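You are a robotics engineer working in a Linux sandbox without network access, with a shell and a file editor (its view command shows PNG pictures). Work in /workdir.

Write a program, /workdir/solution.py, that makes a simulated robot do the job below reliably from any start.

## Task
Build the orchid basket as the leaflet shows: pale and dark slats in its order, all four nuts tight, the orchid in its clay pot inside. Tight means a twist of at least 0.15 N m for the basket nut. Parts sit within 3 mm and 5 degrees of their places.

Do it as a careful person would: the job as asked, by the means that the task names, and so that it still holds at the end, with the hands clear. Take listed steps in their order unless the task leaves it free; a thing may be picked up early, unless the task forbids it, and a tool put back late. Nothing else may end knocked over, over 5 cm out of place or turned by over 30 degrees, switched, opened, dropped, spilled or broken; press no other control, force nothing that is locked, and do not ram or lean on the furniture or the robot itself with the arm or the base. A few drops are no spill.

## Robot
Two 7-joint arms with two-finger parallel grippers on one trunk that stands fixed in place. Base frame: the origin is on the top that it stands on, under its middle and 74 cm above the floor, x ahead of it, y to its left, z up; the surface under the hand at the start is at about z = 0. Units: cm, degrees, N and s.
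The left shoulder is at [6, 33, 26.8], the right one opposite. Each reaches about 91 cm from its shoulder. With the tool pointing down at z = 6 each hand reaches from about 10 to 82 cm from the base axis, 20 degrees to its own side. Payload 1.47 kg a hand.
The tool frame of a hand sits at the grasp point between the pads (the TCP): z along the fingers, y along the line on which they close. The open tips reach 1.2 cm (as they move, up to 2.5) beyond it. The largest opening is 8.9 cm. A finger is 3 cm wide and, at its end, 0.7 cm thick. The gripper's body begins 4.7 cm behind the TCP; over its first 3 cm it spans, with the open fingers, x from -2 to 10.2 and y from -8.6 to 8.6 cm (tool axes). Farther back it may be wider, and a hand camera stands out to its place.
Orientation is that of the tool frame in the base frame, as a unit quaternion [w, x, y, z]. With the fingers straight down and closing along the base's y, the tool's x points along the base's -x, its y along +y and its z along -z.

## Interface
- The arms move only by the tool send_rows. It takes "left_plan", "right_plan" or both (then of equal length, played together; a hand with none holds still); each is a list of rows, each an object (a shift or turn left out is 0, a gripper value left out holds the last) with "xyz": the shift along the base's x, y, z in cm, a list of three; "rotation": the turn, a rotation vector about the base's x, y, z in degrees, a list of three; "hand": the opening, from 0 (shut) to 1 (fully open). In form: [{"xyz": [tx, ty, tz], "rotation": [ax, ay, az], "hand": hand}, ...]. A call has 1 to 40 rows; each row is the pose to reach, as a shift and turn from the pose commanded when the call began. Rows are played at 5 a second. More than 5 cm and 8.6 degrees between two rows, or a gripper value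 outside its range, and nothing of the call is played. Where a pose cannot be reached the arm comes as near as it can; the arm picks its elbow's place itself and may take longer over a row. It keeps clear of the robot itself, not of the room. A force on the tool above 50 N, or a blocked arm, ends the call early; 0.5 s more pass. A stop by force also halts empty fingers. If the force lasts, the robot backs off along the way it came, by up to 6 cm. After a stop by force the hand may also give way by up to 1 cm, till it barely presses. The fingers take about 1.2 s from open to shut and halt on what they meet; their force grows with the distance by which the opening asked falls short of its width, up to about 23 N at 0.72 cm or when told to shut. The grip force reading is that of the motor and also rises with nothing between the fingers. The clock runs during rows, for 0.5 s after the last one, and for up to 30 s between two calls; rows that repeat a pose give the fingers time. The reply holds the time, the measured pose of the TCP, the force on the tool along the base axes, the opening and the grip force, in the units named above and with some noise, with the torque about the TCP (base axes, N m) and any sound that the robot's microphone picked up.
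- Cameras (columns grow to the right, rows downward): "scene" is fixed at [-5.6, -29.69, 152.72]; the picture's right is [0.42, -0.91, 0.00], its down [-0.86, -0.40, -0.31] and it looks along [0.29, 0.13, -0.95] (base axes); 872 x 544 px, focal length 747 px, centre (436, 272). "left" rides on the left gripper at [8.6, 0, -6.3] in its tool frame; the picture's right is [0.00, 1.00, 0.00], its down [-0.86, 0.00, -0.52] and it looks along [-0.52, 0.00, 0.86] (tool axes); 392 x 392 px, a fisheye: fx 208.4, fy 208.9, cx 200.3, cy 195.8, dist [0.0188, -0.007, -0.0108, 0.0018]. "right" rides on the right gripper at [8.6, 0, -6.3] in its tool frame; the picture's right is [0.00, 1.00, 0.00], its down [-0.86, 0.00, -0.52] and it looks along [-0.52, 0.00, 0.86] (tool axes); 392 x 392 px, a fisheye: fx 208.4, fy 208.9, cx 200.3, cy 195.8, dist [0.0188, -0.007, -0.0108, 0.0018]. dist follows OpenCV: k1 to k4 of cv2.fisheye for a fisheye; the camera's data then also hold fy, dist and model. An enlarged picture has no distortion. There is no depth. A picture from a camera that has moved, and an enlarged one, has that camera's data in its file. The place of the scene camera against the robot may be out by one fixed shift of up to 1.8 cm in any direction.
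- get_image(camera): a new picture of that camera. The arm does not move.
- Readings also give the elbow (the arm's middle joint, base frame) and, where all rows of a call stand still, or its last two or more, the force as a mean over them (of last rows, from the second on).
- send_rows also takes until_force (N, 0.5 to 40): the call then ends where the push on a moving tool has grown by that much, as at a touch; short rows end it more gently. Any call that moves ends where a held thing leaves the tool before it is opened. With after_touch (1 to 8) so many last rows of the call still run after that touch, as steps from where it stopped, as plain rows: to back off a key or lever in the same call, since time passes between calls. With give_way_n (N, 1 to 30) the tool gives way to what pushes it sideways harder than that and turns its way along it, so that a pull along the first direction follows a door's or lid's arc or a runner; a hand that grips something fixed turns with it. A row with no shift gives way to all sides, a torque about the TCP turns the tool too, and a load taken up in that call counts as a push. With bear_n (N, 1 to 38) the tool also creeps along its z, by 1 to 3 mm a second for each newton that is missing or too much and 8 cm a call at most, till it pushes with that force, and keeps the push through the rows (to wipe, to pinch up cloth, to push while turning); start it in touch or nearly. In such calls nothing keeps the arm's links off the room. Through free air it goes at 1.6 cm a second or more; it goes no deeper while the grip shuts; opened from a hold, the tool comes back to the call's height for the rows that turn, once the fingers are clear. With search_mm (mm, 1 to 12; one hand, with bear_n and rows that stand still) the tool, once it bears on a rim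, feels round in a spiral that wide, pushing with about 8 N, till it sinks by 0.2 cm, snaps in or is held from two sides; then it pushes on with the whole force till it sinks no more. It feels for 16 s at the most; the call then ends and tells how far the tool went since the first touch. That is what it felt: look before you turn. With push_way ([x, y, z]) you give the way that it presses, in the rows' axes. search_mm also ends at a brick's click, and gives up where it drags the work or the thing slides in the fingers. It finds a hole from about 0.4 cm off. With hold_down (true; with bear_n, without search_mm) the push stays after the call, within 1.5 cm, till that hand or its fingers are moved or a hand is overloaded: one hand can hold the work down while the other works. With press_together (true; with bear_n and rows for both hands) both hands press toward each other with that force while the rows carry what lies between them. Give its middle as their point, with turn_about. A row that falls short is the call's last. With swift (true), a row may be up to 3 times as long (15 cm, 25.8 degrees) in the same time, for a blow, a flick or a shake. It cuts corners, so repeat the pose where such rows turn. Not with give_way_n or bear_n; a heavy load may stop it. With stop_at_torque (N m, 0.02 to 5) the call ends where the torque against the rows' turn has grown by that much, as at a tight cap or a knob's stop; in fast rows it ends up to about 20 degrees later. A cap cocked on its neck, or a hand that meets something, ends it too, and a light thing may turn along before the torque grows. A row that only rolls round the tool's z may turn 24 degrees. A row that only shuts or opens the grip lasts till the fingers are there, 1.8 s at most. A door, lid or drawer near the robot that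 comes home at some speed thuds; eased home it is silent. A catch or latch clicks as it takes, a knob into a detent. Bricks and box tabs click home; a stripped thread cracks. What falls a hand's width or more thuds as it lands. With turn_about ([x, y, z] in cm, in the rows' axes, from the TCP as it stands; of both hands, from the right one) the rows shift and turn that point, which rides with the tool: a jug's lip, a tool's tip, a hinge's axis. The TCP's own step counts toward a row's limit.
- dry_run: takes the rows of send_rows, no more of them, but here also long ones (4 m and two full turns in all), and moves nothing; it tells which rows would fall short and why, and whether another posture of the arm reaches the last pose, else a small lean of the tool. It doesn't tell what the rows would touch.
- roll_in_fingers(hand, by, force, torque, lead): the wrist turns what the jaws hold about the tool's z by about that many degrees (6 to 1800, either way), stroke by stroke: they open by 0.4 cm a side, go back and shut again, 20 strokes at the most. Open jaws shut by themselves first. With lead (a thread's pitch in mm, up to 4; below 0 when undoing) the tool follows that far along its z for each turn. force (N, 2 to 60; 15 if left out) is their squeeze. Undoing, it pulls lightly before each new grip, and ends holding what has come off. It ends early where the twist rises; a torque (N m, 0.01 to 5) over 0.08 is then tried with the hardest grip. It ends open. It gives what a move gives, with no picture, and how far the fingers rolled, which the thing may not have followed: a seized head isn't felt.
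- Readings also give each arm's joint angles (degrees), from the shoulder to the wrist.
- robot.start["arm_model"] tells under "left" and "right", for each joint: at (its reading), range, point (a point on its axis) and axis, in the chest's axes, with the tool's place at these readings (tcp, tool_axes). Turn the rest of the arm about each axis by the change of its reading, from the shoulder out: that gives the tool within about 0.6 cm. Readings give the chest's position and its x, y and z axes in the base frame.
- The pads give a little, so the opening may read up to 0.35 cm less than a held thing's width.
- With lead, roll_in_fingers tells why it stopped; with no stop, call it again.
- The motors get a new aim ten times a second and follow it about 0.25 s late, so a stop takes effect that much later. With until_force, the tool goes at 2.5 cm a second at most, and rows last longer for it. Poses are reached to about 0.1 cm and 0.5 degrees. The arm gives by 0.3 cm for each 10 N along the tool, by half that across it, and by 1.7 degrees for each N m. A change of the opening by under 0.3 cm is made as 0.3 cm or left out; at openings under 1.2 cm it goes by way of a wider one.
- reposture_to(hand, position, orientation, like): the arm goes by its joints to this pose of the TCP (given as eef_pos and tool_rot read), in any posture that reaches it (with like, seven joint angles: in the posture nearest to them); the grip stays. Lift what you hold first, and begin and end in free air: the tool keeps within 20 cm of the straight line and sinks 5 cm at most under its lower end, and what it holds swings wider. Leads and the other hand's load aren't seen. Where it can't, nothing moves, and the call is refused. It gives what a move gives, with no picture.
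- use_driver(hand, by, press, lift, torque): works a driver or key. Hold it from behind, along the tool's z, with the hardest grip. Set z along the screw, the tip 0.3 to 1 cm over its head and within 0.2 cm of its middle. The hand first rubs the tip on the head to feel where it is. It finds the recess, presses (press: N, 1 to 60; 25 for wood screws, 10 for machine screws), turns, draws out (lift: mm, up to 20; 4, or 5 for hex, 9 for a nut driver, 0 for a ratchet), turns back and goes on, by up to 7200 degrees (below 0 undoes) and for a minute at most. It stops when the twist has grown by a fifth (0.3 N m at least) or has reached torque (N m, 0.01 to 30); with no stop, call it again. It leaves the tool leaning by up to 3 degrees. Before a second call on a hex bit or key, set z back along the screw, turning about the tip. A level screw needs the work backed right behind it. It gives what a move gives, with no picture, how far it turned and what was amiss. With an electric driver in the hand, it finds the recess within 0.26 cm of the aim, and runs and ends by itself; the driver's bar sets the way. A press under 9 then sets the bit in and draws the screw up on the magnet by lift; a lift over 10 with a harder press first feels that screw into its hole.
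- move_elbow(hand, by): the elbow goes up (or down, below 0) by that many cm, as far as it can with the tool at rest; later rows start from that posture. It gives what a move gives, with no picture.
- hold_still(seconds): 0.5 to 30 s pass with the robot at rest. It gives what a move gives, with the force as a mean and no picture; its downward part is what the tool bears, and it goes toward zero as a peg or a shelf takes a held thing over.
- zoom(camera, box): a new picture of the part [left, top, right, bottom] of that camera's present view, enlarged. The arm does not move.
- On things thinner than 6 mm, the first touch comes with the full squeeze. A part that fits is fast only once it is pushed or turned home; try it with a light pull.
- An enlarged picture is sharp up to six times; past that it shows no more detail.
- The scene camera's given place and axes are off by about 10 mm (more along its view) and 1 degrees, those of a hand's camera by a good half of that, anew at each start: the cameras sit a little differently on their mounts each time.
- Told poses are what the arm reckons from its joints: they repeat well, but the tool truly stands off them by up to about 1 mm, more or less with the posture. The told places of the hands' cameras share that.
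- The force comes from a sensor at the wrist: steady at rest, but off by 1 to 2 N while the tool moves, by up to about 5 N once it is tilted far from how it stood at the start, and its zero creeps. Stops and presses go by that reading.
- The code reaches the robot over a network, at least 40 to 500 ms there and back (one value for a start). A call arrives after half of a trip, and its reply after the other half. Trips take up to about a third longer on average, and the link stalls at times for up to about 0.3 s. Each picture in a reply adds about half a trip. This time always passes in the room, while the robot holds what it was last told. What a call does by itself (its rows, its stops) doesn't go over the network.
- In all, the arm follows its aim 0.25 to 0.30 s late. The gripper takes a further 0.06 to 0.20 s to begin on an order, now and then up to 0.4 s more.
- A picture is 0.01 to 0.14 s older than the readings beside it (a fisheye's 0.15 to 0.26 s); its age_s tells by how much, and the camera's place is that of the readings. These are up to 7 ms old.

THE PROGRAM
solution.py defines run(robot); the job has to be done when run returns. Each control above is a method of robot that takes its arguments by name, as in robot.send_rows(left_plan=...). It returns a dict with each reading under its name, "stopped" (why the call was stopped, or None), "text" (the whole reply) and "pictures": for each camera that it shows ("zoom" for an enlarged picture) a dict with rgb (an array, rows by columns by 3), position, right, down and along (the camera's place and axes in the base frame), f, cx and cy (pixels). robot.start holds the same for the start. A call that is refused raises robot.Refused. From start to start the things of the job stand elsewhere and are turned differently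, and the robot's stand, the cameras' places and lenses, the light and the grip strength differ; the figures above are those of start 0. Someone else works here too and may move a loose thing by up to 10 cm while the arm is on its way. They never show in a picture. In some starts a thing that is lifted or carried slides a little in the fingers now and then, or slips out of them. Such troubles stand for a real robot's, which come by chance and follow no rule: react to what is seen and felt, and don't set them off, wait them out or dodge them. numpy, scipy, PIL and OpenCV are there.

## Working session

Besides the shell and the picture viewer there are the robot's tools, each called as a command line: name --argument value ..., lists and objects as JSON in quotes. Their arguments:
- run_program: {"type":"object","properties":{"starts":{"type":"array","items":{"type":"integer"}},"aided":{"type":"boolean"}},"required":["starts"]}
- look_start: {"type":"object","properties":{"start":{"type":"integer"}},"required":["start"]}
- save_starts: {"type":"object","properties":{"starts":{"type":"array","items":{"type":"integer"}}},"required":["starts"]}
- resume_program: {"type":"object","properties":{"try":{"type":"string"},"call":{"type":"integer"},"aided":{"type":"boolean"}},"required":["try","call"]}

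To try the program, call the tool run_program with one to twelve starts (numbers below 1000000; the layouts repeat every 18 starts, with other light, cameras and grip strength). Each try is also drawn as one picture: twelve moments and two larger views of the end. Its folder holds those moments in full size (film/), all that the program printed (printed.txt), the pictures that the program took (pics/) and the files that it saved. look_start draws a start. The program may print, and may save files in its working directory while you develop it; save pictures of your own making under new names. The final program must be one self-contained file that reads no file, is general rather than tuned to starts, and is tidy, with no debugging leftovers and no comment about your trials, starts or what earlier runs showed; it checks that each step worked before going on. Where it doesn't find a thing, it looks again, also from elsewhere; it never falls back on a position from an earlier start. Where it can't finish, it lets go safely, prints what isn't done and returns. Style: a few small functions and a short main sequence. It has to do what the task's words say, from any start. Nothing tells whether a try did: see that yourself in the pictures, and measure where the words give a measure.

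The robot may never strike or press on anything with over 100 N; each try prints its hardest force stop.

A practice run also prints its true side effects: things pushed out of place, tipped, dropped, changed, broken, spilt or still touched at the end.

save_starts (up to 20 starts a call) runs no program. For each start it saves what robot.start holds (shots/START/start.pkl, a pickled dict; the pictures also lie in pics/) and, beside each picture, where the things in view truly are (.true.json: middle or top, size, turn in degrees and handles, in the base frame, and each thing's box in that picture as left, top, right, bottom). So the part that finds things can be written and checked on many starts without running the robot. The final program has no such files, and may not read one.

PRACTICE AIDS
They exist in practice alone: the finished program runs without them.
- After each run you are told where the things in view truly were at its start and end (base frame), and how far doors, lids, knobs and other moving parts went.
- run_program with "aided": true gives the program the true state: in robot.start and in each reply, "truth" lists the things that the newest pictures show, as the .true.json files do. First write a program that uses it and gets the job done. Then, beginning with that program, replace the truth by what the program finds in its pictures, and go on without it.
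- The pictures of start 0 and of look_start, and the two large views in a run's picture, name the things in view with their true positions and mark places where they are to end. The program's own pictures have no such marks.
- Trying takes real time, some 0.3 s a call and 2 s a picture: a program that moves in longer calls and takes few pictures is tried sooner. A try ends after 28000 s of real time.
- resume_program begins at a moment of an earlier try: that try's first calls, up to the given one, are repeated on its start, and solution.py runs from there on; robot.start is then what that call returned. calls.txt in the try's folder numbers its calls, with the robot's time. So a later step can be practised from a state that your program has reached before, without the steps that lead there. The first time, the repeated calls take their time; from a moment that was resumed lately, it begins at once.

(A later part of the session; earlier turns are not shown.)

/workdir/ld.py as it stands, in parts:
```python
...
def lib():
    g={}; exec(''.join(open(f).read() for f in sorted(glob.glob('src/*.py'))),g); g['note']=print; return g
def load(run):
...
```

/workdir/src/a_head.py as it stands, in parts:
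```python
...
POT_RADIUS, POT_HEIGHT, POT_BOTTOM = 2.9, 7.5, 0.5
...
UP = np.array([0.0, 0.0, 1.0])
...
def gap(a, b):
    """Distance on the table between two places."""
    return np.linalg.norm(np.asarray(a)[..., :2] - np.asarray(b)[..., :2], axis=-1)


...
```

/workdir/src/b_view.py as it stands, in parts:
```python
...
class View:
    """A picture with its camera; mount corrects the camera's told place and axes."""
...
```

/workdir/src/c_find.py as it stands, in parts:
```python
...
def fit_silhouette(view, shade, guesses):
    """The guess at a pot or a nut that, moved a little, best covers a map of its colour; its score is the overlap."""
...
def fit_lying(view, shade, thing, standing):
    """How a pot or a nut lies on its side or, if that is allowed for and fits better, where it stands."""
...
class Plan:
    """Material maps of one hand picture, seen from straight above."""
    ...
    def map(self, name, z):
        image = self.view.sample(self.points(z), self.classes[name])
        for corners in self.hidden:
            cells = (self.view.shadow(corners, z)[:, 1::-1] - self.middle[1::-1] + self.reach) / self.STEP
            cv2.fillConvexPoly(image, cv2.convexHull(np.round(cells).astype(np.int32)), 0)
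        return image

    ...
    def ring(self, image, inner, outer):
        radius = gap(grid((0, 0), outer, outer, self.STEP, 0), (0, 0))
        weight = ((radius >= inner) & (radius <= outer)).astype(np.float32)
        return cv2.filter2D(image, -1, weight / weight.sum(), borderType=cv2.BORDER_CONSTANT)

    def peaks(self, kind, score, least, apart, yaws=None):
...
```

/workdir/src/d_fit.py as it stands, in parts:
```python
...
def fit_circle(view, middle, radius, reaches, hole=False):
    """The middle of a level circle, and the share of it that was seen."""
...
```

```bash
cd /workdir && cat src/g_job*
```

```text
# ---------------------------------------------------------------- fetching parts

@dataclass
class Errand:
    """Which arm takes which part and how; goal is its place in the basket's frame, or None if it has to be passed on."""
    cost: float
    arm: Arm = None
    thing: Thing = None
    hold: Pose = None
    goal: Thing = None

    @property
    def held(self):
        return self.arm.holds(self.thing.kind)

    @property
    def grasp(self):
        return GRASPS[self.thing.kind]


def holds_for(kind):
    grasp = GRASPS[kind]
    for offset, lean, yaw in product(grasp.offsets, grasp.leans, (0, 180) if grasp.turns == 1 else (0,)):
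        tilt = np.sin(np.radians(lean))
        yield Pose(np.array([offset, 0, grasp.height + 1.2 * abs(tilt)]) - 2 * tilt * heading(yaw), yaw, lean)


def is_fit_to_use(hold, kind):
    """Whether a part can go into the basket as it is held."""
    return -3.3 < hold.place[0] < 2.0 and abs(hold.lean) < (5 if kind == "nut" else 16)


class Hands:
    """Both arms, of which one works at a time."""

    def __init__(self, robot):
        readings = dict(robot.start)
        self.arms = [Arm(robot, side, readings) for side in ("left", "right")]
        self.table = Table(self.arms)
        self.errand = None
        for arm in self.arms:
            if arm.side in robot.start["pictures"]:
                self.table.take_in(View(robot.start["pictures"][arm.side], arm.mount))

    def use(self, arm):
        for other in self.arms:
            if other is not arm and not other.is_at(self.table.rest_pose(other), 3):
                other.swing(self.table.rest_pose(other))
        return arm

    def survey(self, round_number=0):
        """Looks over the whole table; each round does so from other places."""
        shift, yaw = (0, 7, -5)[round_number % 3], (0, 25, -25)[round_number % 3]
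        for arm in self.arms:
            self.use(arm)
            rows = [30 + shift, 49 + shift / 2]
            for y in np.arange(9.0 + shift, 75, 21):
                limit = arm.outward * self.table.sides[arm.outward > 0] - 16
                for x in rows:
                    pose = Pose(np.array([x, arm.outward * min(y, limit), 35]), yaw)
                    if arm.strain(pose) < np.inf and arm.swing(pose):
                        self.table.take_in(arm.look())
                if y > arm.outward * self.table.sides[arm.outward > 0] - 24:
                    break
                rows.reverse()

    def calibrate(self, arm):
        """Finds how an arm's camera sits by looking at the slats from five poses."""
        slats = np.array([thing.place for thing in self.table.things if thing.kind in LAYERS]).reshape(-1, 3)
        obstacles, sites = self.table.obstacles(), []
        for site in grid((36, arm.shoulder[1]), 15, 33, 3, 0).reshape(-1, 3):
            azimuth = bearing(site - arm.shoulder)
            poses = [Pose(at_height(site, z), azimuth + twist)
                     for twist, z in ((-90, 17), (0, 26), (0, 16), (0, 9), (90, 17))]
            sites.append((ramp(gap(slats, site), 20, 8).sum(), poses))
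        tries = 0
        self.use(arm).grip(SLAT_GRASP.opening)
        for _, poses in sorted(sites, key=lambda site: -site[0]):
            if tries < 3 and all(self.table.effort(arm, pose, "pale", obstacles) < 2.0 for pose in poses):
                views, tries = [], tries + 1
                for pose in poses:
                    if (arm.is_at(pose.at(arm.pose.place[2]), 1) or arm.swing(pose.at(TRAVEL))) and arm.feel(pose, rest=2):
                        views.append(arm.look())
                mount = fit_mount(views)
                if mount is not None:
                    arm.mount = mount
                    return
        raise Failed(f"the {arm.side} camera could not be calibrated")

    def delivery(self, arm, hold, goals, obstacles):
        """The least effort with which a part in this hold gets to one of the goals, and that goal."""
        if not is_fit_to_use(hold, goals[0].kind):
            return np.inf, None
        efforts = [self.table.effort(arm, self.table.basket.locate(goal).hand(hold), goal.kind, obstacles) + goal.score
                   for goal in goals]
        return min(efforts) + 0.4 * abs(hold.lean), goals[np.argmin(efforts)]

    def plan(self, things, goals):
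        """The easiest way to take one of these things; parts that lie in the basket's way go first."""
        best, kind = Errand(np.inf), goals[0].kind
        around = self.table.obstacles([self.table.basket, *things])
        nearby = {thing: self.table.obstacles([thing]) for thing in things}
        delay = {thing: 20 * (1 - self.table.urgency(thing)) for thing in things}
        ways = [(*self.delivery(arm, hold, goals, around), arm, hold) for arm, hold in product(self.arms, holds_for(kind))]
        relay = min(way[0] for way in ways) + (np.inf if kind == "orchid" else 10)
        for effort, goal, arm, hold in ways:
            base = min(effort, relay) + 0.35 * abs(hold.place[0]) + 0.15 * abs(hold.lean)
            for thing in things:
                cost = base + delay[thing]
                for turned in thing.turned() if cost < best.cost else []:
                    total = cost + self.table.effort(arm, turned.hand(hold), kind, nearby[thing])
                    if total < best.cost:
                        best = Errand(total, arm, turned, hold, goal if effort < relay else None)
        return best

    def pick(self, errand):
        """Measures a part from close by and lifts it. True if it is in the hand."""
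        arm, pose = self.use(errand.arm), errand.thing.hand(errand.hold)
        above = pose.place[2] + 7.5
        arm.grip(errand.grasp.opening)
        if arm.swing(pose.drawn_to(TRAVEL)) and arm.feel(pose.drawn_to(above), rest=2):
            thing = measure(arm.look(), errand.thing)
            if thing is not None:
                errand.thing, pose = thing, thing.hand(errand.hold)
                if arm.settle(pose.drawn_to(above - 1)) and arm.feel(pose):
                    arm.grip(errand.grasp.squeeze)
                    if errand.held:
                        self.errand = errand
                        self.table.things = [old for old in self.table.things if gap(old.place, thing.place) > 1.5]
                    else:
                        arm.grip(errand.grasp.opening)
            else:
                note("   not measured")
        if errand.held:
            arm.move(arm.pose.at(arm.pose.place[2] + 7), 2.0)
        arm.rise(errand.grasp.travel)
        note("   pick", errand.thing.kind, arm.side, pose.place, "yaw", wrap(pose.yaw), "tw", arm.twist(pose), "hold", errand.hold.place[0], errand.hold.lean, "cost", errand.cost, "w", arm.width, errand.goal is not None)
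        if not errand.held:
            self.table.missed.append((arm, pose))
        return errand.held

    def put_down(self, errand, spot):
        """Lowers the held part until it stands at the spot or, if the arm doesn't get there, right below the hand."""
        arm, pose = errand.arm, spot.hand(errand.hold)
        note("   put down", spot.place, spot.yaw)
        if not arm.swing(pose.at(errand.grasp.travel)):
            pose = arm.pose.at(pose.place[2])
        for z, force in ((7.0, 4.0), (-0.3, 4.0), (-0.3, 7.0)):
            if errand.held and arm.pose.place[2] > pose.place[2] + z + 0.8:
                arm.feel(pose.at(pose.place[2] + z), force=force)
        if errand.held:
            arm.grip(errand.grasp.opening)
            self.table.things.append(spot)
        arm.rise(errand.grasp.travel)

    def free_spot(self, errand, goals):
        """A clear spot on the table from which a held part can be brought to a goal."""
        arm, kind = errand.arm, errand.thing.kind
        obstacles = self.table.obstacles()
        nearest = cKDTree(obstacles[:, :2])
        places = grid((36, np.mean(self.table.sides)), 16, 44, 2, 0).reshape(-1, 3)
        spots = [Thing(kind, place, yaw) for place in places for yaw in ((0, 45, 90, 135) if kind in LAYERS else (0,))]
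        room = [min(nearest.query(surface(spot)[:, :2])[0].min(), 6) for spot in spots]
        for number in np.argsort([gap(spot.place, self.table.basket.place) / 30 - free for spot, free in zip(spots, room)]):
            if room[number] > 2:
                efforts = {spot: self.table.effort(arm, spot.hand(errand.hold), kind, obstacles) for spot in spots[number].turned()}
                spot = min(efforts, key=efforts.get)
                if efforts[spot] < 5 and self.plan([spot], goals).goal is not None:
                    return spot
        raise Failed(f"there is no free spot to pass the {kind} part on")

    def fetch(self, goals):
        """Picks up a part for one of these places, passing it on over the table where that is needed."""
        kind, surveys = goals[0].kind, 0
        for _ in range(12):
            errand = self.plan(self.table.of_kind(kind), goals)
            if errand.arm is None:
                surveys += 1
                if surveys > 3:
                    break
                self.survey(surveys)
                continue
            arm, pose = self.use(errand.arm), errand.thing.hand(errand.hold)
            arm.swing(pose.drawn_to(errand.grasp.travel))
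            found = self.table.take_in(arm.look())
            errand = self.plan([thing for thing in found if thing.kind == kind and gap(thing.place, errand.thing.place) < 2.5], goals)
            if errand.arm is None:
                note("   not there")
                self.table.missed.append((arm, pose))
            elif self.pick(errand):
                if errand.goal is not None:
                    return errand
                self.put_down(errand, self.free_spot(errand, goals))
        raise Failed(f"no {kind} part could be picked up")

    def locate_basket(self, arm, pose, aside=0.0):
        """Measures the basket from above its middle, with the hand turned and as high as in pose."""
        table = self.table
        for back, shift in ((4.5, 0), (4.5, 1.5), (1.5, -1.5), (4.5, 0), (7.5, 3.0)):
            arm.swing(replace(pose, place=Thing("", table.basket.place, pose.yaw).point(-back, aside + shift, pose.place[2])))
            view = arm.look()
            rough = find_rods(view, table.basket, table.capped, 11.0)
            note("   basket", rough.place[:2], rough.yaw, rough.score)
            if rough.score > 0.15:
                in_place, table.basket = gap(rough.place, table.basket.place) < 2.5, rough
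                exact = fit_rods(arm.zoom(view, rough.box(ROD_OFFSET + 2, ROD_TOP)[1::2]), rough, CORNERS, table.capped)
                note("   basket", exact.place[:2], exact.yaw, exact.score)
                if in_place and exact.score > 0.5:
                    table.basket = exact
                    return view
        raise Failed("the basket's rods are not to be seen")

    def pose_for(self, errand, foot=None, aside=0.0):
        """The hand's pose with its part at the goal; or over it, with the part's foot at some height."""
        goal = self.table.basket.locate(errand.goal)
        return replace(goal, place=goal.point(0, aside, foot or goal.place[2])).hand(errand.hold)

    def aim(self, errand, hole, aside):
        """Hovers by the goal and measures the held part and the rod for its hole in one picture. True if both showed."""
        arm, kind = errand.arm, errand.thing.kind
        self.locate_basket(arm, self.pose_for(errand).at(TRAVEL))
        hover = self.pose_for(errand, ROD_TOP + (2.5 if kind == "nut" else 1.7), aside)
        if not (errand.held and arm.swing(hover.at(TRAVEL)) and arm.feel(hover, rest=2)):
            return False
        view = arm.look()
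        hold, whole = fit_hold(view, arm.pose, find_hold(view, arm.pose, errand.hold, kind), kind, (0.01 if kind == "nut" else 1, 2))
        corner = errand.goal.point(hole, 0, 0)[:2]
        round_hole = carried(arm.pose, hold, Thing(kind, np.array([hole + 0.2, 0])).box(1.9, SLAT_HEIGHT))
        close = arm.zoom(view, np.r_[round_hole, circle(self.table.basket.point(*corner, 0), 0.9, ROD_TOP - 0.7)])
        first = hold
        hold, near = fit_hold(close, arm.pose, hold, kind, (0.01, 2 if kind == "nut" else 0.01))
        basket = fit_rods(close, self.table.basket, [corner], [])
        note("   aim", first.place, whole, hold.place, hold.yaw, hold.lean, near, "rod", (basket.point(*corner, 0) - self.table.basket.point(*corner, 0))[:2], basket.score)
        if min(whole, near) > 0.55:
            errand.hold = hold
        if basket.score > 0.5:
            self.table.basket = basket
        return min(whole, near) > 0.55 and is_fit_to_use(hold, kind)

    def let_go(self):
        if self.errand is not None and self.errand.held:
            self.put_down(self.errand, self.errand.thing)
        self.use(None)
```

```bash
cd /workdir && cat src/h_steps* dev.py exp12.py ld.py t22.py t17.py t19.py
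```

```text
# ---------------------------------------------------------------- the steps of the leaflet

def assemble(hands, goals, insert, is_in_place):
    """Fetches a part and inserts it, until a look shows it in its place."""
    for _ in range(4):
        errand = hands.fetch(goals)
        for attempt in range(4):
            if errand.held and is_fit_to_use(errand.hold, errand.thing.kind):
                insert(hands, errand, attempt)
                errand.arm.move(errand.arm.pose.at(errand.grasp.travel), 3.0)
        if errand.held:
            hands.table.missed.append((errand.arm, hands.pose_for(errand)))
            hands.put_down(errand, errand.thing)
        elif is_in_place(hands, errand):
            return
    raise Failed(f"the {goals[0].kind} part does not go into its place")


def study_floor(hands):
    if hands.table.basket is None:
        raise Failed("the basket's floor is not to be seen")
    basket = hands.table.basket
    arm = hands.use(min(hands.arms, key=lambda arm: abs(gap(arm.shoulder, basket.place) - 40)))
    azimuth = bearing(basket.place - arm.shoulder)
    view = hands.locate_basket(arm, Pose(at_height(basket.place, TRAVEL), azimuth + wrap(basket.yaw - azimuth, 90)))
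    hands.table.basket = along_grain(view, hands.table.basket)


def lower_pot(hands, errand, attempt):
    arm = errand.arm
    hands.locate_basket(arm, hands.pose_for(errand).at(errand.grasp.travel))
    seat = hands.pose_for(errand)
    above = hands.pose_for(errand, FLOOR_TOP + 1.5)
    if errand.held and arm.swing(seat.at(errand.grasp.travel)) and arm.feel(above) and arm.settle(above):
        arm.feel(seat.at(seat.place[2] - 0.6), step=0.25)
        note("   pot seated", arm.pose.place - seat.place)
        if arm.is_at(seat, 0.3):
            arm.grip(errand.grasp.opening)


def pot_is_seated(hands, errand):
    pots = Plan(hands.locate_basket(errand.arm, hands.pose_for(errand).at(TRAVEL))).pots(FLOOR_TOP)
    note("   pot is at", [(pot.place - hands.table.basket.place, pot.score) for pot in pots])
    return any(gap(pot.place, hands.table.basket.place) < 0.7 for pot in pots)


def thread_slat(hands, errand, attempt):
    arm, inward = errand.arm, np.sign(errand.goal.local(np.zeros(2))[1])
    if hands.aim(errand, ROD_OFFSET, 1.9 * inward):
        arm.move(hands.pose_for(errand, ROD_TOP + 1.7))
        if arm.settle(hands.pose_for(errand, ROD_TOP + 0.7)):
            seat = hands.pose_for(errand).place[2]
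            for force in (4.0, 6.0, 8.0):
                arm.feel(arm.pose.at(max(seat - 0.5, LOWEST)), force=force)
                note("   low", arm.pose.place[2], "foot", arm.pose.place[2] - errand.hold.place[2], "seat", seat, arm.read("force"), arm.read("wrist_torque"))
                if arm.pose.place[2] < max(seat, LOWEST) + 0.45:
                    break
            if arm.pose.place[2] < max(seat, LOWEST) + 0.45:
                arm.grip(SLAT_WIDTH + 0.6)


def slat_is_laid(hands, errand):
    errand.arm.swing(hands.pose_for(errand).at(TRAVEL))
    view, goal = errand.arm.look(), hands.table.basket.locate(errand.goal)
    top = grid(goal.place, 4.5, 0.6, 0.3, goal.place[2] + SLAT_HEIGHT, goal.yaw)
    note("   laid", view.sample(top, colour_classes(view.rgb)[goal.kind]).mean())
    return view.sample(top, colour_classes(view.rgb)[goal.kind]).mean() > 0.7


def screw_nut(hands, errand, attempt):
    arm = errand.arm
    if hands.aim(errand, 0.0, 0.0) and arm.settle(hands.pose_for(errand, ROD_TOP + 0.3)):
        started = hands.pose_for(errand, ROD_TOP - 0.45).place[2]
        arm.feel(hands.pose_for(errand, ROD_TOP - 0.9), step=0.2)
        note("   nut foot", arm.pose.place[2] - errand.hold.place[2], arm.read("force"))
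        if errand.held and arm.pose.place[2] > started:
            arm.play([{}] * 10, bear_n=8, search_mm=4)
            note("   searched", arm.pose.place[2] - errand.hold.place[2], arm.read("force"))
        if errand.held and arm.pose.place[2] < started and tighten(arm):
            hands.table.capped.append(tuple(errand.goal.place[:2]))


def tighten(arm):
    """Runs a started nut down until it is tight; one that binds early is taken off again."""
    total, yaw = 0.0, arm.pose.yaw
    for _ in range(10):
        rolled, stop = arm.roll(360.0)
        total += rolled
        if stop:
            break
    note("   rolled", total, stop, "yaw", wrap(arm.pose.yaw - yaw), arm.pose.place, arm.width)
    if stop and "torque asked" in stop and total < 1080:
        arm.roll(-total - 360.0)
    return bool(stop) and "torque asked" in stop and total >= 1080


def nut_is_tight(hands, errand):
    corner = tuple(errand.goal.place[:2])
    view = hands.locate_basket(errand.arm, hands.pose_for(errand).at(TRAVEL))
    note("   nut seen", fit_rods(view, hands.table.basket, [corner], [corner]).score)
    return corner in hands.table.capped


def lower_orchid(hands, errand, attempt):
    arm, over = errand.arm, hands.pose_for(errand).at(errand.grasp.travel)
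    hands.locate_basket(arm, over, 11.0 * np.sign(Thing("", over.place, over.yaw).local(arm.shoulder)[1]))
    seat, above = hands.pose_for(errand), hands.pose_for(errand, FLOOR_TOP + POT_HEIGHT + 1.0)
    if errand.held and arm.swing(seat.at(errand.grasp.travel)) and arm.feel(above) and arm.settle(above):
        arm.feel(seat.at(seat.place[2] - 0.2))
        note("   orchid seated", arm.pose.place - seat.place, arm.read("force"), arm.read("wrist_torque"), arm.read("joint angles"))
        if arm.pose.place[2] < seat.place[2] + 2.0:
            arm.grip(errand.grasp.opening)


def orchid_stands(hands, errand):
    goal = hands.table.basket.locate(errand.goal)
    orchid = measure(errand.arm.look(), goal)
    note("   orchid is at", orchid and (orchid.place - goal.place, wrap(orchid.yaw - goal.yaw)))
    return orchid is not None and gap(orchid.place, goal.place) < 1.0


def seat_pot(hands):
    assemble(hands, Thing("pot", FLOOR_TOP * UP, 0.0, 0.0).turned(), lower_pot, pot_is_seated)


def lay_slats(hands, layer):
    for goal in slat_places(layer):
        note("layer", layer, goal.place)
        assemble(hands, goal.turned(), thread_slat, slat_is_laid)
        hands.table.laid.append(goal)


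def fit_nut(hands, corner):
    """Prefers the turns of the hand in which its camera has room to swing with the strokes."""
    note("layer nut", corner)
    basket, grasp = hands.table.basket, GRASPS["nut"]
    obstacles = hands.table.obstacles([basket])
    goals = Thing("nut", at_height(corner, STACK_TOP)).turned()
    for goal in goals:
        poses = [basket.locate(goal).hand(Pose(grasp.height * UP, turn)) for turn in range(-90, 91, 30)]
        goal.score = 8 * ramp(min(clearance(pose, grasp.opening, obstacles) for pose in poses), 2.0, -2.0)
    assemble(hands, goals, screw_nut, nut_is_tight)


def plant_orchid(hands):
    """The flowers go along the top slats, to the left as in the leaflet."""
    goals = [Thing("orchid", (FLOOR_TOP + POT_BOTTOM) * UP, yaw, 5.0 * (heading(hands.table.basket.yaw + yaw)[1] < 0))
             for yaw in (0.0, 180.0)]
    assemble(hands, goals, lower_orchid, orchid_stands)


def run(robot):
    hands = Hands(robot)
    DEV['hands'] = hands
    try:
        hands.survey()
        report(hands)
        for arm in hands.arms:
            hands.calibrate(arm)
        study_floor(hands)
        seat_pot(hands)
        for layer in range(len(LAYERS)):
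            lay_slats(hands, layer)
        for corner in CORNERS:
            fit_nut(hands, corner)
        plant_orchid(hands)
        note("ALL DONE")
    except (Failed, robot.Refused) as trouble:
        note("Not done:", trouble)
    hands.let_go()
    dump(hands)

# ---- dev harness
import pickle, time
np.set_printoptions(precision=2, suppress=True, linewidth=170)
LOG=[]; TM={}; EL=[]; DEV={}; CALLS=[]
TXT=open('notes.txt','w')
def note(*a):
    a=['%4d #%d'%(DEV.get('t',0),DEV['spy'].n),*[('%.2f'%x if isinstance(x,(float,np.floating)) else x) for x in a]]
    print(*a,file=TXT,flush=True)
    if str(a[1]).startswith(('Not','ALL')): print(*a)
class Spy:
    def __init__(s,robot): s.robot=robot; s.start=robot.start; s.Refused=robot.Refused; s.n=0; s.last=dict(robot.start); DEV['spy']=s
    def __getattr__(s,name):
        def f(**kw):
            import inspect; t0=DEV.get('t',0)
            r=getattr(s.robot,name)(**kw); s.n+=1; s.last.update(r); DEV['t']=s.last['t']; EL.append((s.n,*s.last['left_elbow'],*s.last['left_eef_pos'],*s.last['left_joint angles']))
            TM[name]=TM.get(name,0)+DEV['t']-t0
            CALLS.append(dict(n=s.n,name=name,kw={k:(v if not k.endswith('_plan') else (len(v),v[-1])) for k,v in kw.items()},r={k:v for k,v in r.items() if k not in('pictures','truth','text')}))
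            for k,p in r['pictures'].items():
                fr=inspect.stack(0); side=kw['camera']
                if side=='scene': continue
                arm=fr[1].frame.f_locals.get('self'); fr=fr[1:]
                q={a:b for a,b in p.items() if a!='rgb'}
                LOG.append(dict(q,file='%03d_%s.png'%(s.n,k),n=s.n,tag='/'.join(x.function for x in fr[2:4]),side=side,mount=getattr(arm,'mount',None),pos=s.last[side+'_eef_pos'],quat=s.last[side+'_tool_rot'],width=s.last[side+'_grip_width'],truth=r.get('truth'),dev=dict(DEV.get('info',{}))))
            if r['stopped'] and 'as much as was asked' not in r['stopped']: note('STOP',s.n,name,r['stopped'],s.last['left_eef_pos'],s.last['right_eef_pos'])
            if name=='roll_in_fingers' and 'fingers rolled' not in r: note('KEYS',list(r)); r['fingers rolled']=float(r['text'].split('fingers rolled:')[1].split()[0])
            return r
        return f
def save():
    try: scene_zoom(DEV['spy'],DEV['hands'].table.basket.place+UP*10,13)
    except Exception as e: print('no zoom',e)
    pickle.dump(LOG,open('log.pkl','wb')); pickle.dump(EL,open('el.pkl','wb')); pickle.dump(CALLS,open('calls.pkl','wb')); TXT.close()
    h=DEV.get('hands'); print('max elbow y',max(e[2] for e in EL),'side',h and h.table.sides[1],'cpu',round(time.process_time()),{k:round(v) for k,v in TM.items()})
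def show(a,tag=''):
    p=a.pose; note(tag,'#%d'%DEV['spy'].n,a.side,p.place,'yaw %.1f lean %.1f tw %.0f'%(p.yaw,p.lean,a.twist(p)),'el',a.read('elbow'),'F',a.read('force'),'w',a.width)
def true(name,near):
    T=[t for t in DEV['spy'].last['truth']+DEV['spy'].start['truth'] if name in t['name']]
    t=min(T,key=lambda t:gap(t['centre'],near)); return Thing(name,np.array(t['centre']),t['yaw'])
def scene_zoom(robot,P,half):
    v=View(robot.start['pictures']['scene'],np.zeros(6)) if 'scene' in robot.start['pictures'] else View(robot.get_image(camera='scene')['pictures']['scene'],np.zeros(6))
    q=v.pixel(np.array(P,float)); h=half*v.focal[0]/((np.array(P)-v.eye)@v.axes[:,2])
    return robot.zoom(camera='scene',box=np.clip([q[0]-h*1.6,q[1]-h,q[0]+h*1.6,q[1]+h],0,[872,544,872,544]).tolist())
def nearest_yaw(a,c,y,period=180): az=bearing(c-a.shoulder); return az+wrap(y-az,period)
_run=globals().get('run')
def run(robot):
    robot=Spy(robot)
    try: (globals().get('main') or _run)(robot)
    finally: save()
def report(h):
    T=h.table; note('survey',{k:len(T.of_kind(k)) for k in GRASPS},'sides',np.array(T.sides),'leaflet',np.min(T.leaflet,0)[:2] if T.leaflet else None,np.max(T.leaflet,0)[:2] if T.leaflet else None,'basket',T.basket and (T.basket.place[:2],float(T.basket.yaw)),[(t.kind,t.place[:2],float(t.yaw)) for t in T.things if t.kind in('pot','orchid','nut')])
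def dump(h):
    T=h.table; f=lambda t:(t.kind,t.place.tolist(),float(t.yaw),float(t.score))
    S=dict(things=[f(t) for t in T.things],basket=f(T.basket),leaflet=[list(map(float,e)) for e in T.leaflet],sides=list(map(float,T.sides)),laid=len(T.laid),capped=[tuple(map(float,c)) for c in T.capped],mounts=[a.mount.tolist() for a in h.arms])
    open('state.txt','w').write(repr(S))
def drop(h,robot,kind,z,goals):
    T=h.table; e=h.fetch(goals); a=e.arm; P=e.thing.place
    a.move(a.pose.at(z),3.0); a.play([{'hand':(e.grasp.width+.35)/8.9}]); r=a.call('hold_still',seconds=1.5)
    a.grip(e.grasp.opening); a.feel(a.pose.at(max(z,14)),step=2); v=a.look(); a.zoom(v,Thing('',P).box(5,1)); a.rise(25)
    f=T.take_in(a.look()); note('dropped',kind,z,P,[(t.kind,t.place[:2]-P[:2],t.score) for t in f if t.kind==kind and gap(t.place,P)<15])
    T.things=[t for t in T.things if t.kind!=kind or gap(t.place,P)>5]; T.missed+=[(b,Pose(P,0.)) for b in h.arms]*5
def main(robot):
    h=Hands(robot); DEV['hands']=h; T=h.table
    try:
        h.survey(); report(h)
        for a in h.arms: h.calibrate(a)
        study_floor(h); seat_pot(h); plant_orchid(h); print('pot and orchid done',DEV['t']); scene_zoom(robot,T.basket.place+UP*12,14)
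        goals=Thing('nut',at_height(CORNERS[0],STACK_TOP),0,0.).turned()+Thing('nut',at_height(CORNERS[3],STACK_TOP),0,0.).turned()
        T.things.append(Thing('orchid',T.basket.place+2.2*UP,T.basket.yaw))
        for z in (10,20): drop(h,robot,'nut',z,goals)
    except (Failed,robot.Refused) as e: note('Not done',e)
    h.let_go(); dump(h)
import glob,pickle,cv2,numpy as np
def lib():
    g={}; exec(''.join(open(f).read() for f in sorted(glob.glob('src/*.py'))),g); g['note']=print; return g
def load(run):
    run=glob.glob('runs/%s*'%run)[0]
    L=pickle.load(open(run+'/log.pkl','rb'))
    F=[f for f in sorted(glob.glob(run+'/pics/*.png'),key=lambda f:int(f.split('/')[-1].split('_')[0])) if '/000_' not in f]
    k=0
    for l in L:
        import json
        while k<len(F):
            f=F[k]; k+=1
            j=f[:-3]+'json'
            try: J=json.load(open(j))
            except Exception: continue
            if np.allclose(J['position'],l['position'],atol=.03) and abs(J['f']-l['f'])<.5: break
        l['file']=f; l['rgb']=cv2.imread(f)[...,::-1]
    return L
np.set_printoptions(precision=2, suppress=True, linewidth=170)
def at(L,*ns): return [min(L,key=lambda l:abs(l['n']-n)) for n in ns]
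def draw(v,P=None,s=2,crop=None,g=1.0):
    im=cv2.resize((255*(v.rgb[...,::-1]/255)**g).astype(np.uint8),None,fx=s,fy=s,interpolation=cv2.INTER_CUBIC)
    if P is not None:
        for q in v.pixel(P).reshape(-1,2): cv2.circle(im,tuple(np.round((q+.5)*s-.5).astype(int).tolist()),1,(0,0,255),-1)
    if crop: im=im[int(crop[1]*s):int(crop[3]*s),int(crop[0]*s):int(crop[2]*s)]
    return im
from ld import *
import time,sys
g=lib(); globals().update(g); g['note']=lambda *a:None
for run in sorted(glob.glob('runs/021*'))+['runs/020_start25']:
    L=load(run[5:]); out=[]
    for l in L:
        if 'dist' not in l or not l['truth']: continue
        T=[t for t in l['truth'] if 'pot' in t['name']]
        if T and T[0]['centre'][2]>4: break
        v=View(l,l['mount']); t0=time.time()
        try: P=Plan(v).pots()
        except Failed: continue
        for p in P:
            out.append('%d:%s%.2f,%.1f'%(l['n'],'L%d '%p.yaw if 'side' in p.kind else '',p.score,gap(p.place,T[0]['centre']) if T else -1))
        if not P and T and gap(T[0]['centre'],l['pos'])<15: out.append('%d:MISS'%l['n'])
    print(run[-7:],' '.join(out),'%.2fs'%(time.time()-t0))
# offline planner test on the true layouts
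from ld import *
from tr import truth
import pickle,sys
g=lib(); globals().update(g)
class FR:
    def __init__(s,i): s.start=pickle.load(open(f'shots/{i}/start.pkl','rb')); s.start['pictures']={}
def check(a,p,travel):
    out=[]
    for q in (p,p.drawn_to(travel)):
        j=a.posture(q); P,ax,tcp,_=a.links(j)
        out.append((j[3],P[3][1]+max(8*ax[3][1],0)+5-a.wall if a.side=='left' else -9,np.linalg.norm(tcp-q.place),abs(j[2]),abs(j[6]),j[5]))
    o=np.max(out,0); return o if o[0]>181 or o[1]>1 or o[2]>.3 or o[3]>25 or o[4]>160 else None
for i in map(int,sys.argv[1:]):
    h=Hands(FR(i)); T=h.table; W=truth(i); T.sides=[-38,84] if i in(7,17) else [-66,57.5] if i==12 else [-74.5,49]; h.arms[0].wall=T.sides[1]-1
    for t in W:
        c=np.array(t['centre']); n=t['name']
        if 'floor' in n: T.basket=Thing('basket',at_height(c,0),t['yaw'])
        elif n=='orchid': T.things.append(Thing('orchid',at_height(c-1.5*heading(t['yaw']+180),.5),t['yaw']+180))
        elif 'pot' in n: T.things.append(Thing('pot',at_height(c,0)))
        else: T.things.append(Thing(n.split()[0],at_height(c,0),t['yaw']))
    seq=[Thing('pot',FLOOR_TOP*UP,0.,0.).turned()]
    for k in range(7):
        for side in(-90,90): yaw=90*(k%2); seq.append(Thing(LAYERS[k],6*heading(yaw+side)+(FLOOR_TOP+1.2*k)*UP,yaw,0.).turned())
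    for c in CORNERS: seq.append(Thing('nut',at_height(c,STACK_TOP),0,0.).turned())
    seq.append([Thing('orchid',2.2*UP,y,5.*(heading(T.basket.yaw+y)[1]<0)) for y in(0,180)])
    line=[]
    for goals in seq:
        kind=goals[0].kind; T.laid=[s for k in range(7) for s in slat_places(k)][:max(seq.index(goals)-1,0)]
        if kind=='nut':
            c=min(h.delivery(a,Pose(3*UP,0),goals,T.obstacles([T.basket]))[0] for a in h.arms); line.append('n%.0f'%c); continue
        if not T.of_kind(kind): line.append('-'); continue
        for _ in range(2):
            e=h.plan(T.of_kind(kind),goals)
            if e.arm is None: line.append('NONE '+kind+str([t.place[:2] for t in T.of_kind(kind)])); break
            s=e.arm.side[0]+'%.0f'%(e.cost-20*(1-T.urgency(e.thing)))+('/%.0f,%.0f'%(e.hold.place[0],e.hold.lean) if e.hold.lean else '')
            bad=check(e.arm,e.thing.hand(e.hold),e.grasp.travel)
            if bad is not None: s+=' PICK%s%s'%(e.thing.place[:2].round(),bad.round())
            T.things=[t for t in T.things if gap(t.place,e.thing.place)>1]
            if e.goal is not None:
                bad=check(e.arm,h.pose_for(e),e.grasp.travel); line.append(s+('' if bad is None else ' GOAL%s'%bad.round())+(' flip' if e.goal.score else '')); break
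            try: T.things.append(h.free_spot(e,goals)); line.append(s+'>')
            except Failed: line.append(s+' NOSPOT'); break
    print(i,' '.join(line),flush=True)
import sys; sys.argv=sys.argv[:1]
exec(open('t17.py').read())
def setup(i):
    h=Hands(FR(i)); T=h.table; W=truth(i); T.sides=[-38,84] if i in(7,17) else [-66,57.5] if i==12 else [-74.5,49]; h.arms[0].wall=T.sides[1]-1
    for t in W:
        c=np.array(t['centre']); n=t['name']
        if 'floor' in n: T.basket=Thing('basket',at_height(c,0),t['yaw'])
        elif n=='orchid': T.things.append(Thing('orchid',at_height(c-1.5*heading(t['yaw']+180),.5),t['yaw']+180))
        elif 'pot' in n: T.things.append(Thing('pot',at_height(c,0)))
        else: T.things.append(Thing(n.split()[0],at_height(c,0),t['yaw']))
    return h
if __name__=='__main__':
  for i,P in((15,(29.6,-22.7)),(16,(40.3,1.2))):
    h=setup(i); T=h.table; s=min(T.things,key=lambda t:gap(t.place,P)); print(i,T.basket,s,T.basket.local(s.place))
    for stack in(2.9,5.3,7.7,10.1):
        T.stack=stack
        for alone in(0,1):
            ob=T.obstacles([s]+([t for t in T.things if t.kind in LAYERS] if alone else []))
            r=[(round(float(clearance(t.hand(o),3.3,ob)),2),float(round(o.place[0],1)),o.lean,[round(float(T.effort(a,t.hand(o),'pale',ob)),1) for a in h.arms]) for t in s.turned() for o in holds_for('pale')]
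            print(stack,alone,sorted(r,key=lambda x:-x[0])[:4])
```

```bash
cd /workdir && grep -n -A6 "def pots" src_old3/c_find.py; cat > t23.py <<'E'
from ld import *
import time,sys
g=lib(); globals().update(g); g['note']=lambda *a:None
def rim(P):
    clay=P.map("clay",POT_HEIGHT)
    return P.peaks("pot",P.ring(clay,0,2.7)*np.clip(1-P.ring(clay,3.1,4.0),0,1)**.5,0.45,(6,6))[:1]
for run in sorted(glob.glob('runs/021*'))+['runs/020_start25']:
    L=load(run[5:]); out=[]
    for l in L:
        if 'dist' not in l or not l['truth']: continue
        T=[t for t in l['truth'] if 'pot' in t['name']]
        if T and T[0]['centre'][2]>4: break
        v=View(l,l['mount']); t0=time.time()
        try: P=Plan(v)
        except Failed: continue
        R=rim(P)
        for p in R:
            m,sh=fit_circle(v,p.place+POT_HEIGHT*UP,POT_RADIUS,(.5,.3,.2))
            st=fit_silhouette(v,P.classes['clay'],[p]); ly=fit_lying(v,P.classes['clay'],p,False)
            if T: out.append('%d%s:r%.2f c%.2f s%.2f l%.2f d%.0f'%(l['n'],'*' if T[0]['centre'][2]<3.3 else '',p.score,sh,st.score,ly.score,gap(l['position'],T[0]['centre'])))
        if not R and T and gap(T[0]['centre'],l['pos'])<15: out.append('%d:MISS'%l['n'])
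    print(run[-7:],' | '.join(out[:14]))
E
python3 t23.py
```

```text
82:    def pots(self, foot=0.0):
83-        rim, bottom = self.map("clay", foot + POT_HEIGHT), self.map("clay", foot)
84-        score = self.ring(rim, 0, 2.7) * (1 - self.ring(rim, 3.1, 4.0)) ** 0.5
85-        return self.peaks("pot", score if foot else score * self.ring(bottom, 0, 2.0), 0.55, (6, 6))[:1]
86-
87-    def floors(self):
88-        wood, table = self.map("wood", FLOOR_TOP), self.map("table", FLOOR_TOP)
start26 5:r0.95 c0.73 s0.82 l0.65 d6 | 7:r0.92 c0.87 s0.79 l0.68 d14 | 9:r0.65 c0.53 s0.55 l0.56 d27 | 11:r0.88 c0.67 s0.75 l0.71 d24 | 15:r0.92 c0.50 s0.73 l0.64 d17 | 17:r0.89 c0.50 s0.72 l0.67 d21 | 34:r0.89 c0.63 s0.82 l0.84 d19 | 38:r0.99 c0.57 s0.86 l0.69 d8 | 46:r0.89 c0.60 s0.81 l0.80 d17 | 76:r0.94 c0.73 s0.74 l0.67 d15 | 81:r0.92 c0.70 s0.79 l0.73 d12
start36 5:r0.94 c0.73 s0.78 l0.63 d8 | 7:r0.92 c0.60 s0.75 l0.66 d14 | 9:r0.85 c0.60 s0.77 l0.76 d30 | 11:r0.87 c0.67 s0.73 l0.73 d27 | 15:r0.94 c0.77 s0.76 l0.65 d14 | 17:r0.88 c0.67 s0.73 l0.68 d18 | 19:r0.59 c0.60 s0.72 l0.71 d36 | 21:r0.59 c0.67 s0.50 l0.53 d34 | 30:r0.88 c0.60 s0.80 l0.84 d20 | 34:r0.70 c0.53 s0.56 l0.54 d10 | 42:r0.88 c0.53 s0.79 l0.83 d21 | 50:r0.95 c0.87 s0.79 l0.72 d11 | 54:r0.96 c0.70 s0.80 l0.69 d10 | 56:r0.95 c0.67 s0.83 l0.75 d10
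start37 6:r0.80 c0.53 s0.62 l0.59 d14 | 8:r0.98 c0.73 s0.84 l0.66 d8 | 10:r0.88 c0.50 s0.76 l0.75 d27 | 17:r0.82 c0.57 s0.63 l0.59 d18 | 19:r0.94 c0.77 s0.78 l0.67 d14 | 21:r0.79 c0.77 s0.79 l0.78 d34 | 36:r0.67 c0.50 s0.57 l0.71 d24 | 40:r0.47 c0.33 s0.35 l0.34 d12 | 48:r0.76 c0.40 s0.60 l0.70 d20 | 56:r0.91 c0.80 s0.83 l0.77 d13 | 60:r0.95 c0.90 s0.86 l0.72 d10 | 62:r0.65 c0.47 s0.51 l0.57 d10 | 76:r0.90 c0.70 s0.82 l0.74 d16 | 83:r0.91 c0.70 s0.82 l0.75 d12
start40 5:r0.97 c0.67 s0.83 l0.65 d8 | 7:r0.92 c0.67 s0.81 l0.69 d15 | 9:r0.86 c0.60 s0.74 l0.74 d30 | 11:r0.51 c0.63 s0.38 l0.38 d27 | 15:r0.95 c0.73 s0.80 l0.66 d13 | 17:r0.89 c0.63 s0.77 l0.71 d18 | 19:r0.63 c0.67 s0.77 l0.74 d36 | 21:r0.62 c0.73 s0.52 l0.55 d33 | 35:r0.60 c0.43 s0.41 l0.43 d14 | 43:r0.58 c0.50 s0.40 l0.47 d20 | 67:r0.86 c0.60 s0.73 l0.80 d31 | 73:r0.92 c0.77 s0.79 l0.72 d14 | 77:r0.92 c0.80 s0.82 l0.75 d12
start42 5:r0.94 c0.37 s0.80 l0.66 d10 | 7:r0.93 c0.67 s0.78 l0.65 d11 | 9:r0.77 c0.63 s0.61 l0.61 d27 | 11:r0.71 c0.70 s0.52 l0.52 d27 | 14:r0.91 c0.90 s0.77 l0.68 d16 | 16:r0.91 c0.63 s0.76 l0.68 d16 | 18:r0.65 c0.43 s0.76 l0.74 d35 | 38:r0.94 c0.67 s0.81 l0.71 d12 | 46:r0.74 c0.40 s0.67 l0.78 d16 | 69:r0.72 c0.63 s0.54 l0.55 d19 | 75:r0.92 c0.77 s0.79 l0.70 d14 | 79:r0.92 c0.80 s0.85 l0.76 d12
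start43 10:r0.82 c0.63 s0.65 l0.66 d31 | 12:r0.91 c0.70 s0.73 l0.65 d16 | 14:r0.93 c0.73 s0.77 l0.63 d11 | 16:r0.86 c0.80 s0.63 l0.62 d28 | 18:r0.84 c0.53 s0.68 l0.70 d36 | 20:r0.86 c0.53 s0.75 l0.71 d25 | 75:r0.89 c0.67 s0.74 l0.73 d20 | 78:r0.96 c0.67 s0.79 l0.67 d10 | 82:r0.93 c0.63 s0.85 l0.73 d9
start46 5:r0.94 c0.57 s0.79 l0.66 d13 | 7:r0.89 c0.50 s0.76 l0.70 d19 | 9:r0.76 c0.40 s0.80 l0.79 d36 | 11:r0.78 c0.63 s0.76 l0.75 d34 | 15:r0.98 c0.53 s0.86 l0.66 d8 | 17:r0.93 c0.77 s0.82 l0.70 d15 | 19:r0.87 c0.57 s0.80 l0.80 d30 | 21:r0.87 c0.70 s0.78 l0.75 d27 | 34:r0.76 c0.47 s0.66 l0.80 d22 | 46:r0.62 c0.37 s0.49 l0.62 d26 | 68:r0.91 c0.60 s0.81 l0.74 d17 | 71:r0.96 c0.63 s0.81 l0.67 d8 | 75:r0.93 c0.63 s0.83 l0.75 d9
start48 5:r0.93 c0.83 s0.78 l0.66 d13 | 7:r0.95 c0.70 s0.80 l0.65 d9 | 9:r0.92 c0.83 s0.77 l0.67 d17 | 11:r0.88 c0.77 s0.76 l0.69 d19 | 15:r0.62 c0.53 s0.49 l0.54 d30 | 21:r0.89 c0.73 s0.74 l0.71 d24 | 38:r0.66 c0.63 s0.48 l0.54 d28 | 73:r0.90 c0.73 s0.80 l0.71 d15 | 77:r0.92 c0.77 s0.79 l0.73 d12
start49 5:r0.94 c0.50 s0.79 l0.68 d14 | 7:r0.90 c0.77 s0.76 l0.70 d18 | 9:r0.70 c0.77 s0.77 l0.76 d36 | 11:r0.70 c0.60 s0.48 l0.51 d34 | 18:r0.97 c0.67 s0.84 l0.66 d8 | 20:r0.94 c0.77 s0.81 l0.69 d14 | 22:r0.87 c0.77 s0.75 l0.73 d27 | 24:r0.88 c0.80 s0.72 l0.70 d25 | 68:r0.90 c0.67 s0.72 l0.72 d21 | 74:r0.96 c0.63 s0.84 l0.67 d9 | 78:r0.95 c0.87 s0.87 l0.73 d8
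start50 6:r0.93 c0.93 s0.78 l0.66 d14 | 8:r0.94 c0.60 s0.81 l0.66 d11 | 16:r0.83 c0.47 s0.64 l0.64 d31 | 73:r0.96 c0.67 s0.82 l0.66 d9 | 77:r0.97 c0.60 s0.89 l0.74 d9
start52 7:r0.93 c0.63 s0.78 l0.63 d7 | 9:r0.92 c0.47 s0.78 l0.68 d15 | 17:r0.86 c0.80 s0.76 l0.73 d25 | 38:r0.80 c0.43 s0.56 l0.59 d19 | 76:r0.91 c0.70 s0.82 l0.73 d14 | 80:r0.95 c0.70 s0.90 l0.74 d8 | 89*:r0.81 c0.37 s0.66 l0.85 d13 | 91*:r0.79 c0.40 s0.69 l0.84 d4 | 93*:r0.81 c0.47 s0.70 l0.80 d14 | 95*:r0.82 c0.43 s0.69 l0.82 d19 | 114*:r0.80 c0.47 s0.68 l0.85 d8 | 118*:r0.82 c0.50 s0.68 l0.88 d9 | 126*:r0.82 c0.50 s0.62 l0.85 d16 | 128*:r0.83 c0.40 s0.64 l0.84 d17
start53 6:r0.90 c0.80 s0.74 l0.69 d21 | 8:r0.88 c0.47 s0.77 l0.73 d21 | 10:r0.96 c0.73 s0.82 l0.67 d10 | 12:r0.96 c0.57 s0.82 l0.66 d9 | 14:r0.87 c0.73 s0.79 l0.76 d25 | 16:r0.88 c0.83 s0.80 l0.77 d25 | 40:r0.71 c0.37 s0.59 l0.73 d38 | 75:r0.80 c0.30 s0.63 l0.60 d14 | 78:r0.97 c0.70 s0.86 l0.68 d8 | 82:r0.93 c0.60 s0.87 l0.74 d8
start25 6:r0.59 c0.50 s0.73 l0.72 d36 | 8:r0.56 c0.50 s0.64 l0.70 d44 | 10:r0.72 c0.70 s0.49 l0.51 d31 | 12:r0.92 c0.50 s0.77 l0.68 d16 | 14:r0.95 c0.63 s0.79 l0.66 d11 | 16:r0.73 c0.60 s0.47 l0.50 d28 | 18:r0.72 c0.80 s0.55 l0.60 d37 | 20:r0.87 c0.80 s0.77 l0.75 d26 | 72:r0.89 c0.57 s0.76 l0.74 d20 | 76:r0.96 c0.53 s0.82 l0.67 d7 | 80:r0.92 c0.73 s0.83 l0.72 d8 | 90*:r0.82 c0.53 s0.70 l0.78 d34 | 92*:r0.80 c0.57 s0.70 l0.79 d45 | 94*:r0.75 c0.63 s0.53 l0.58 d36
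```

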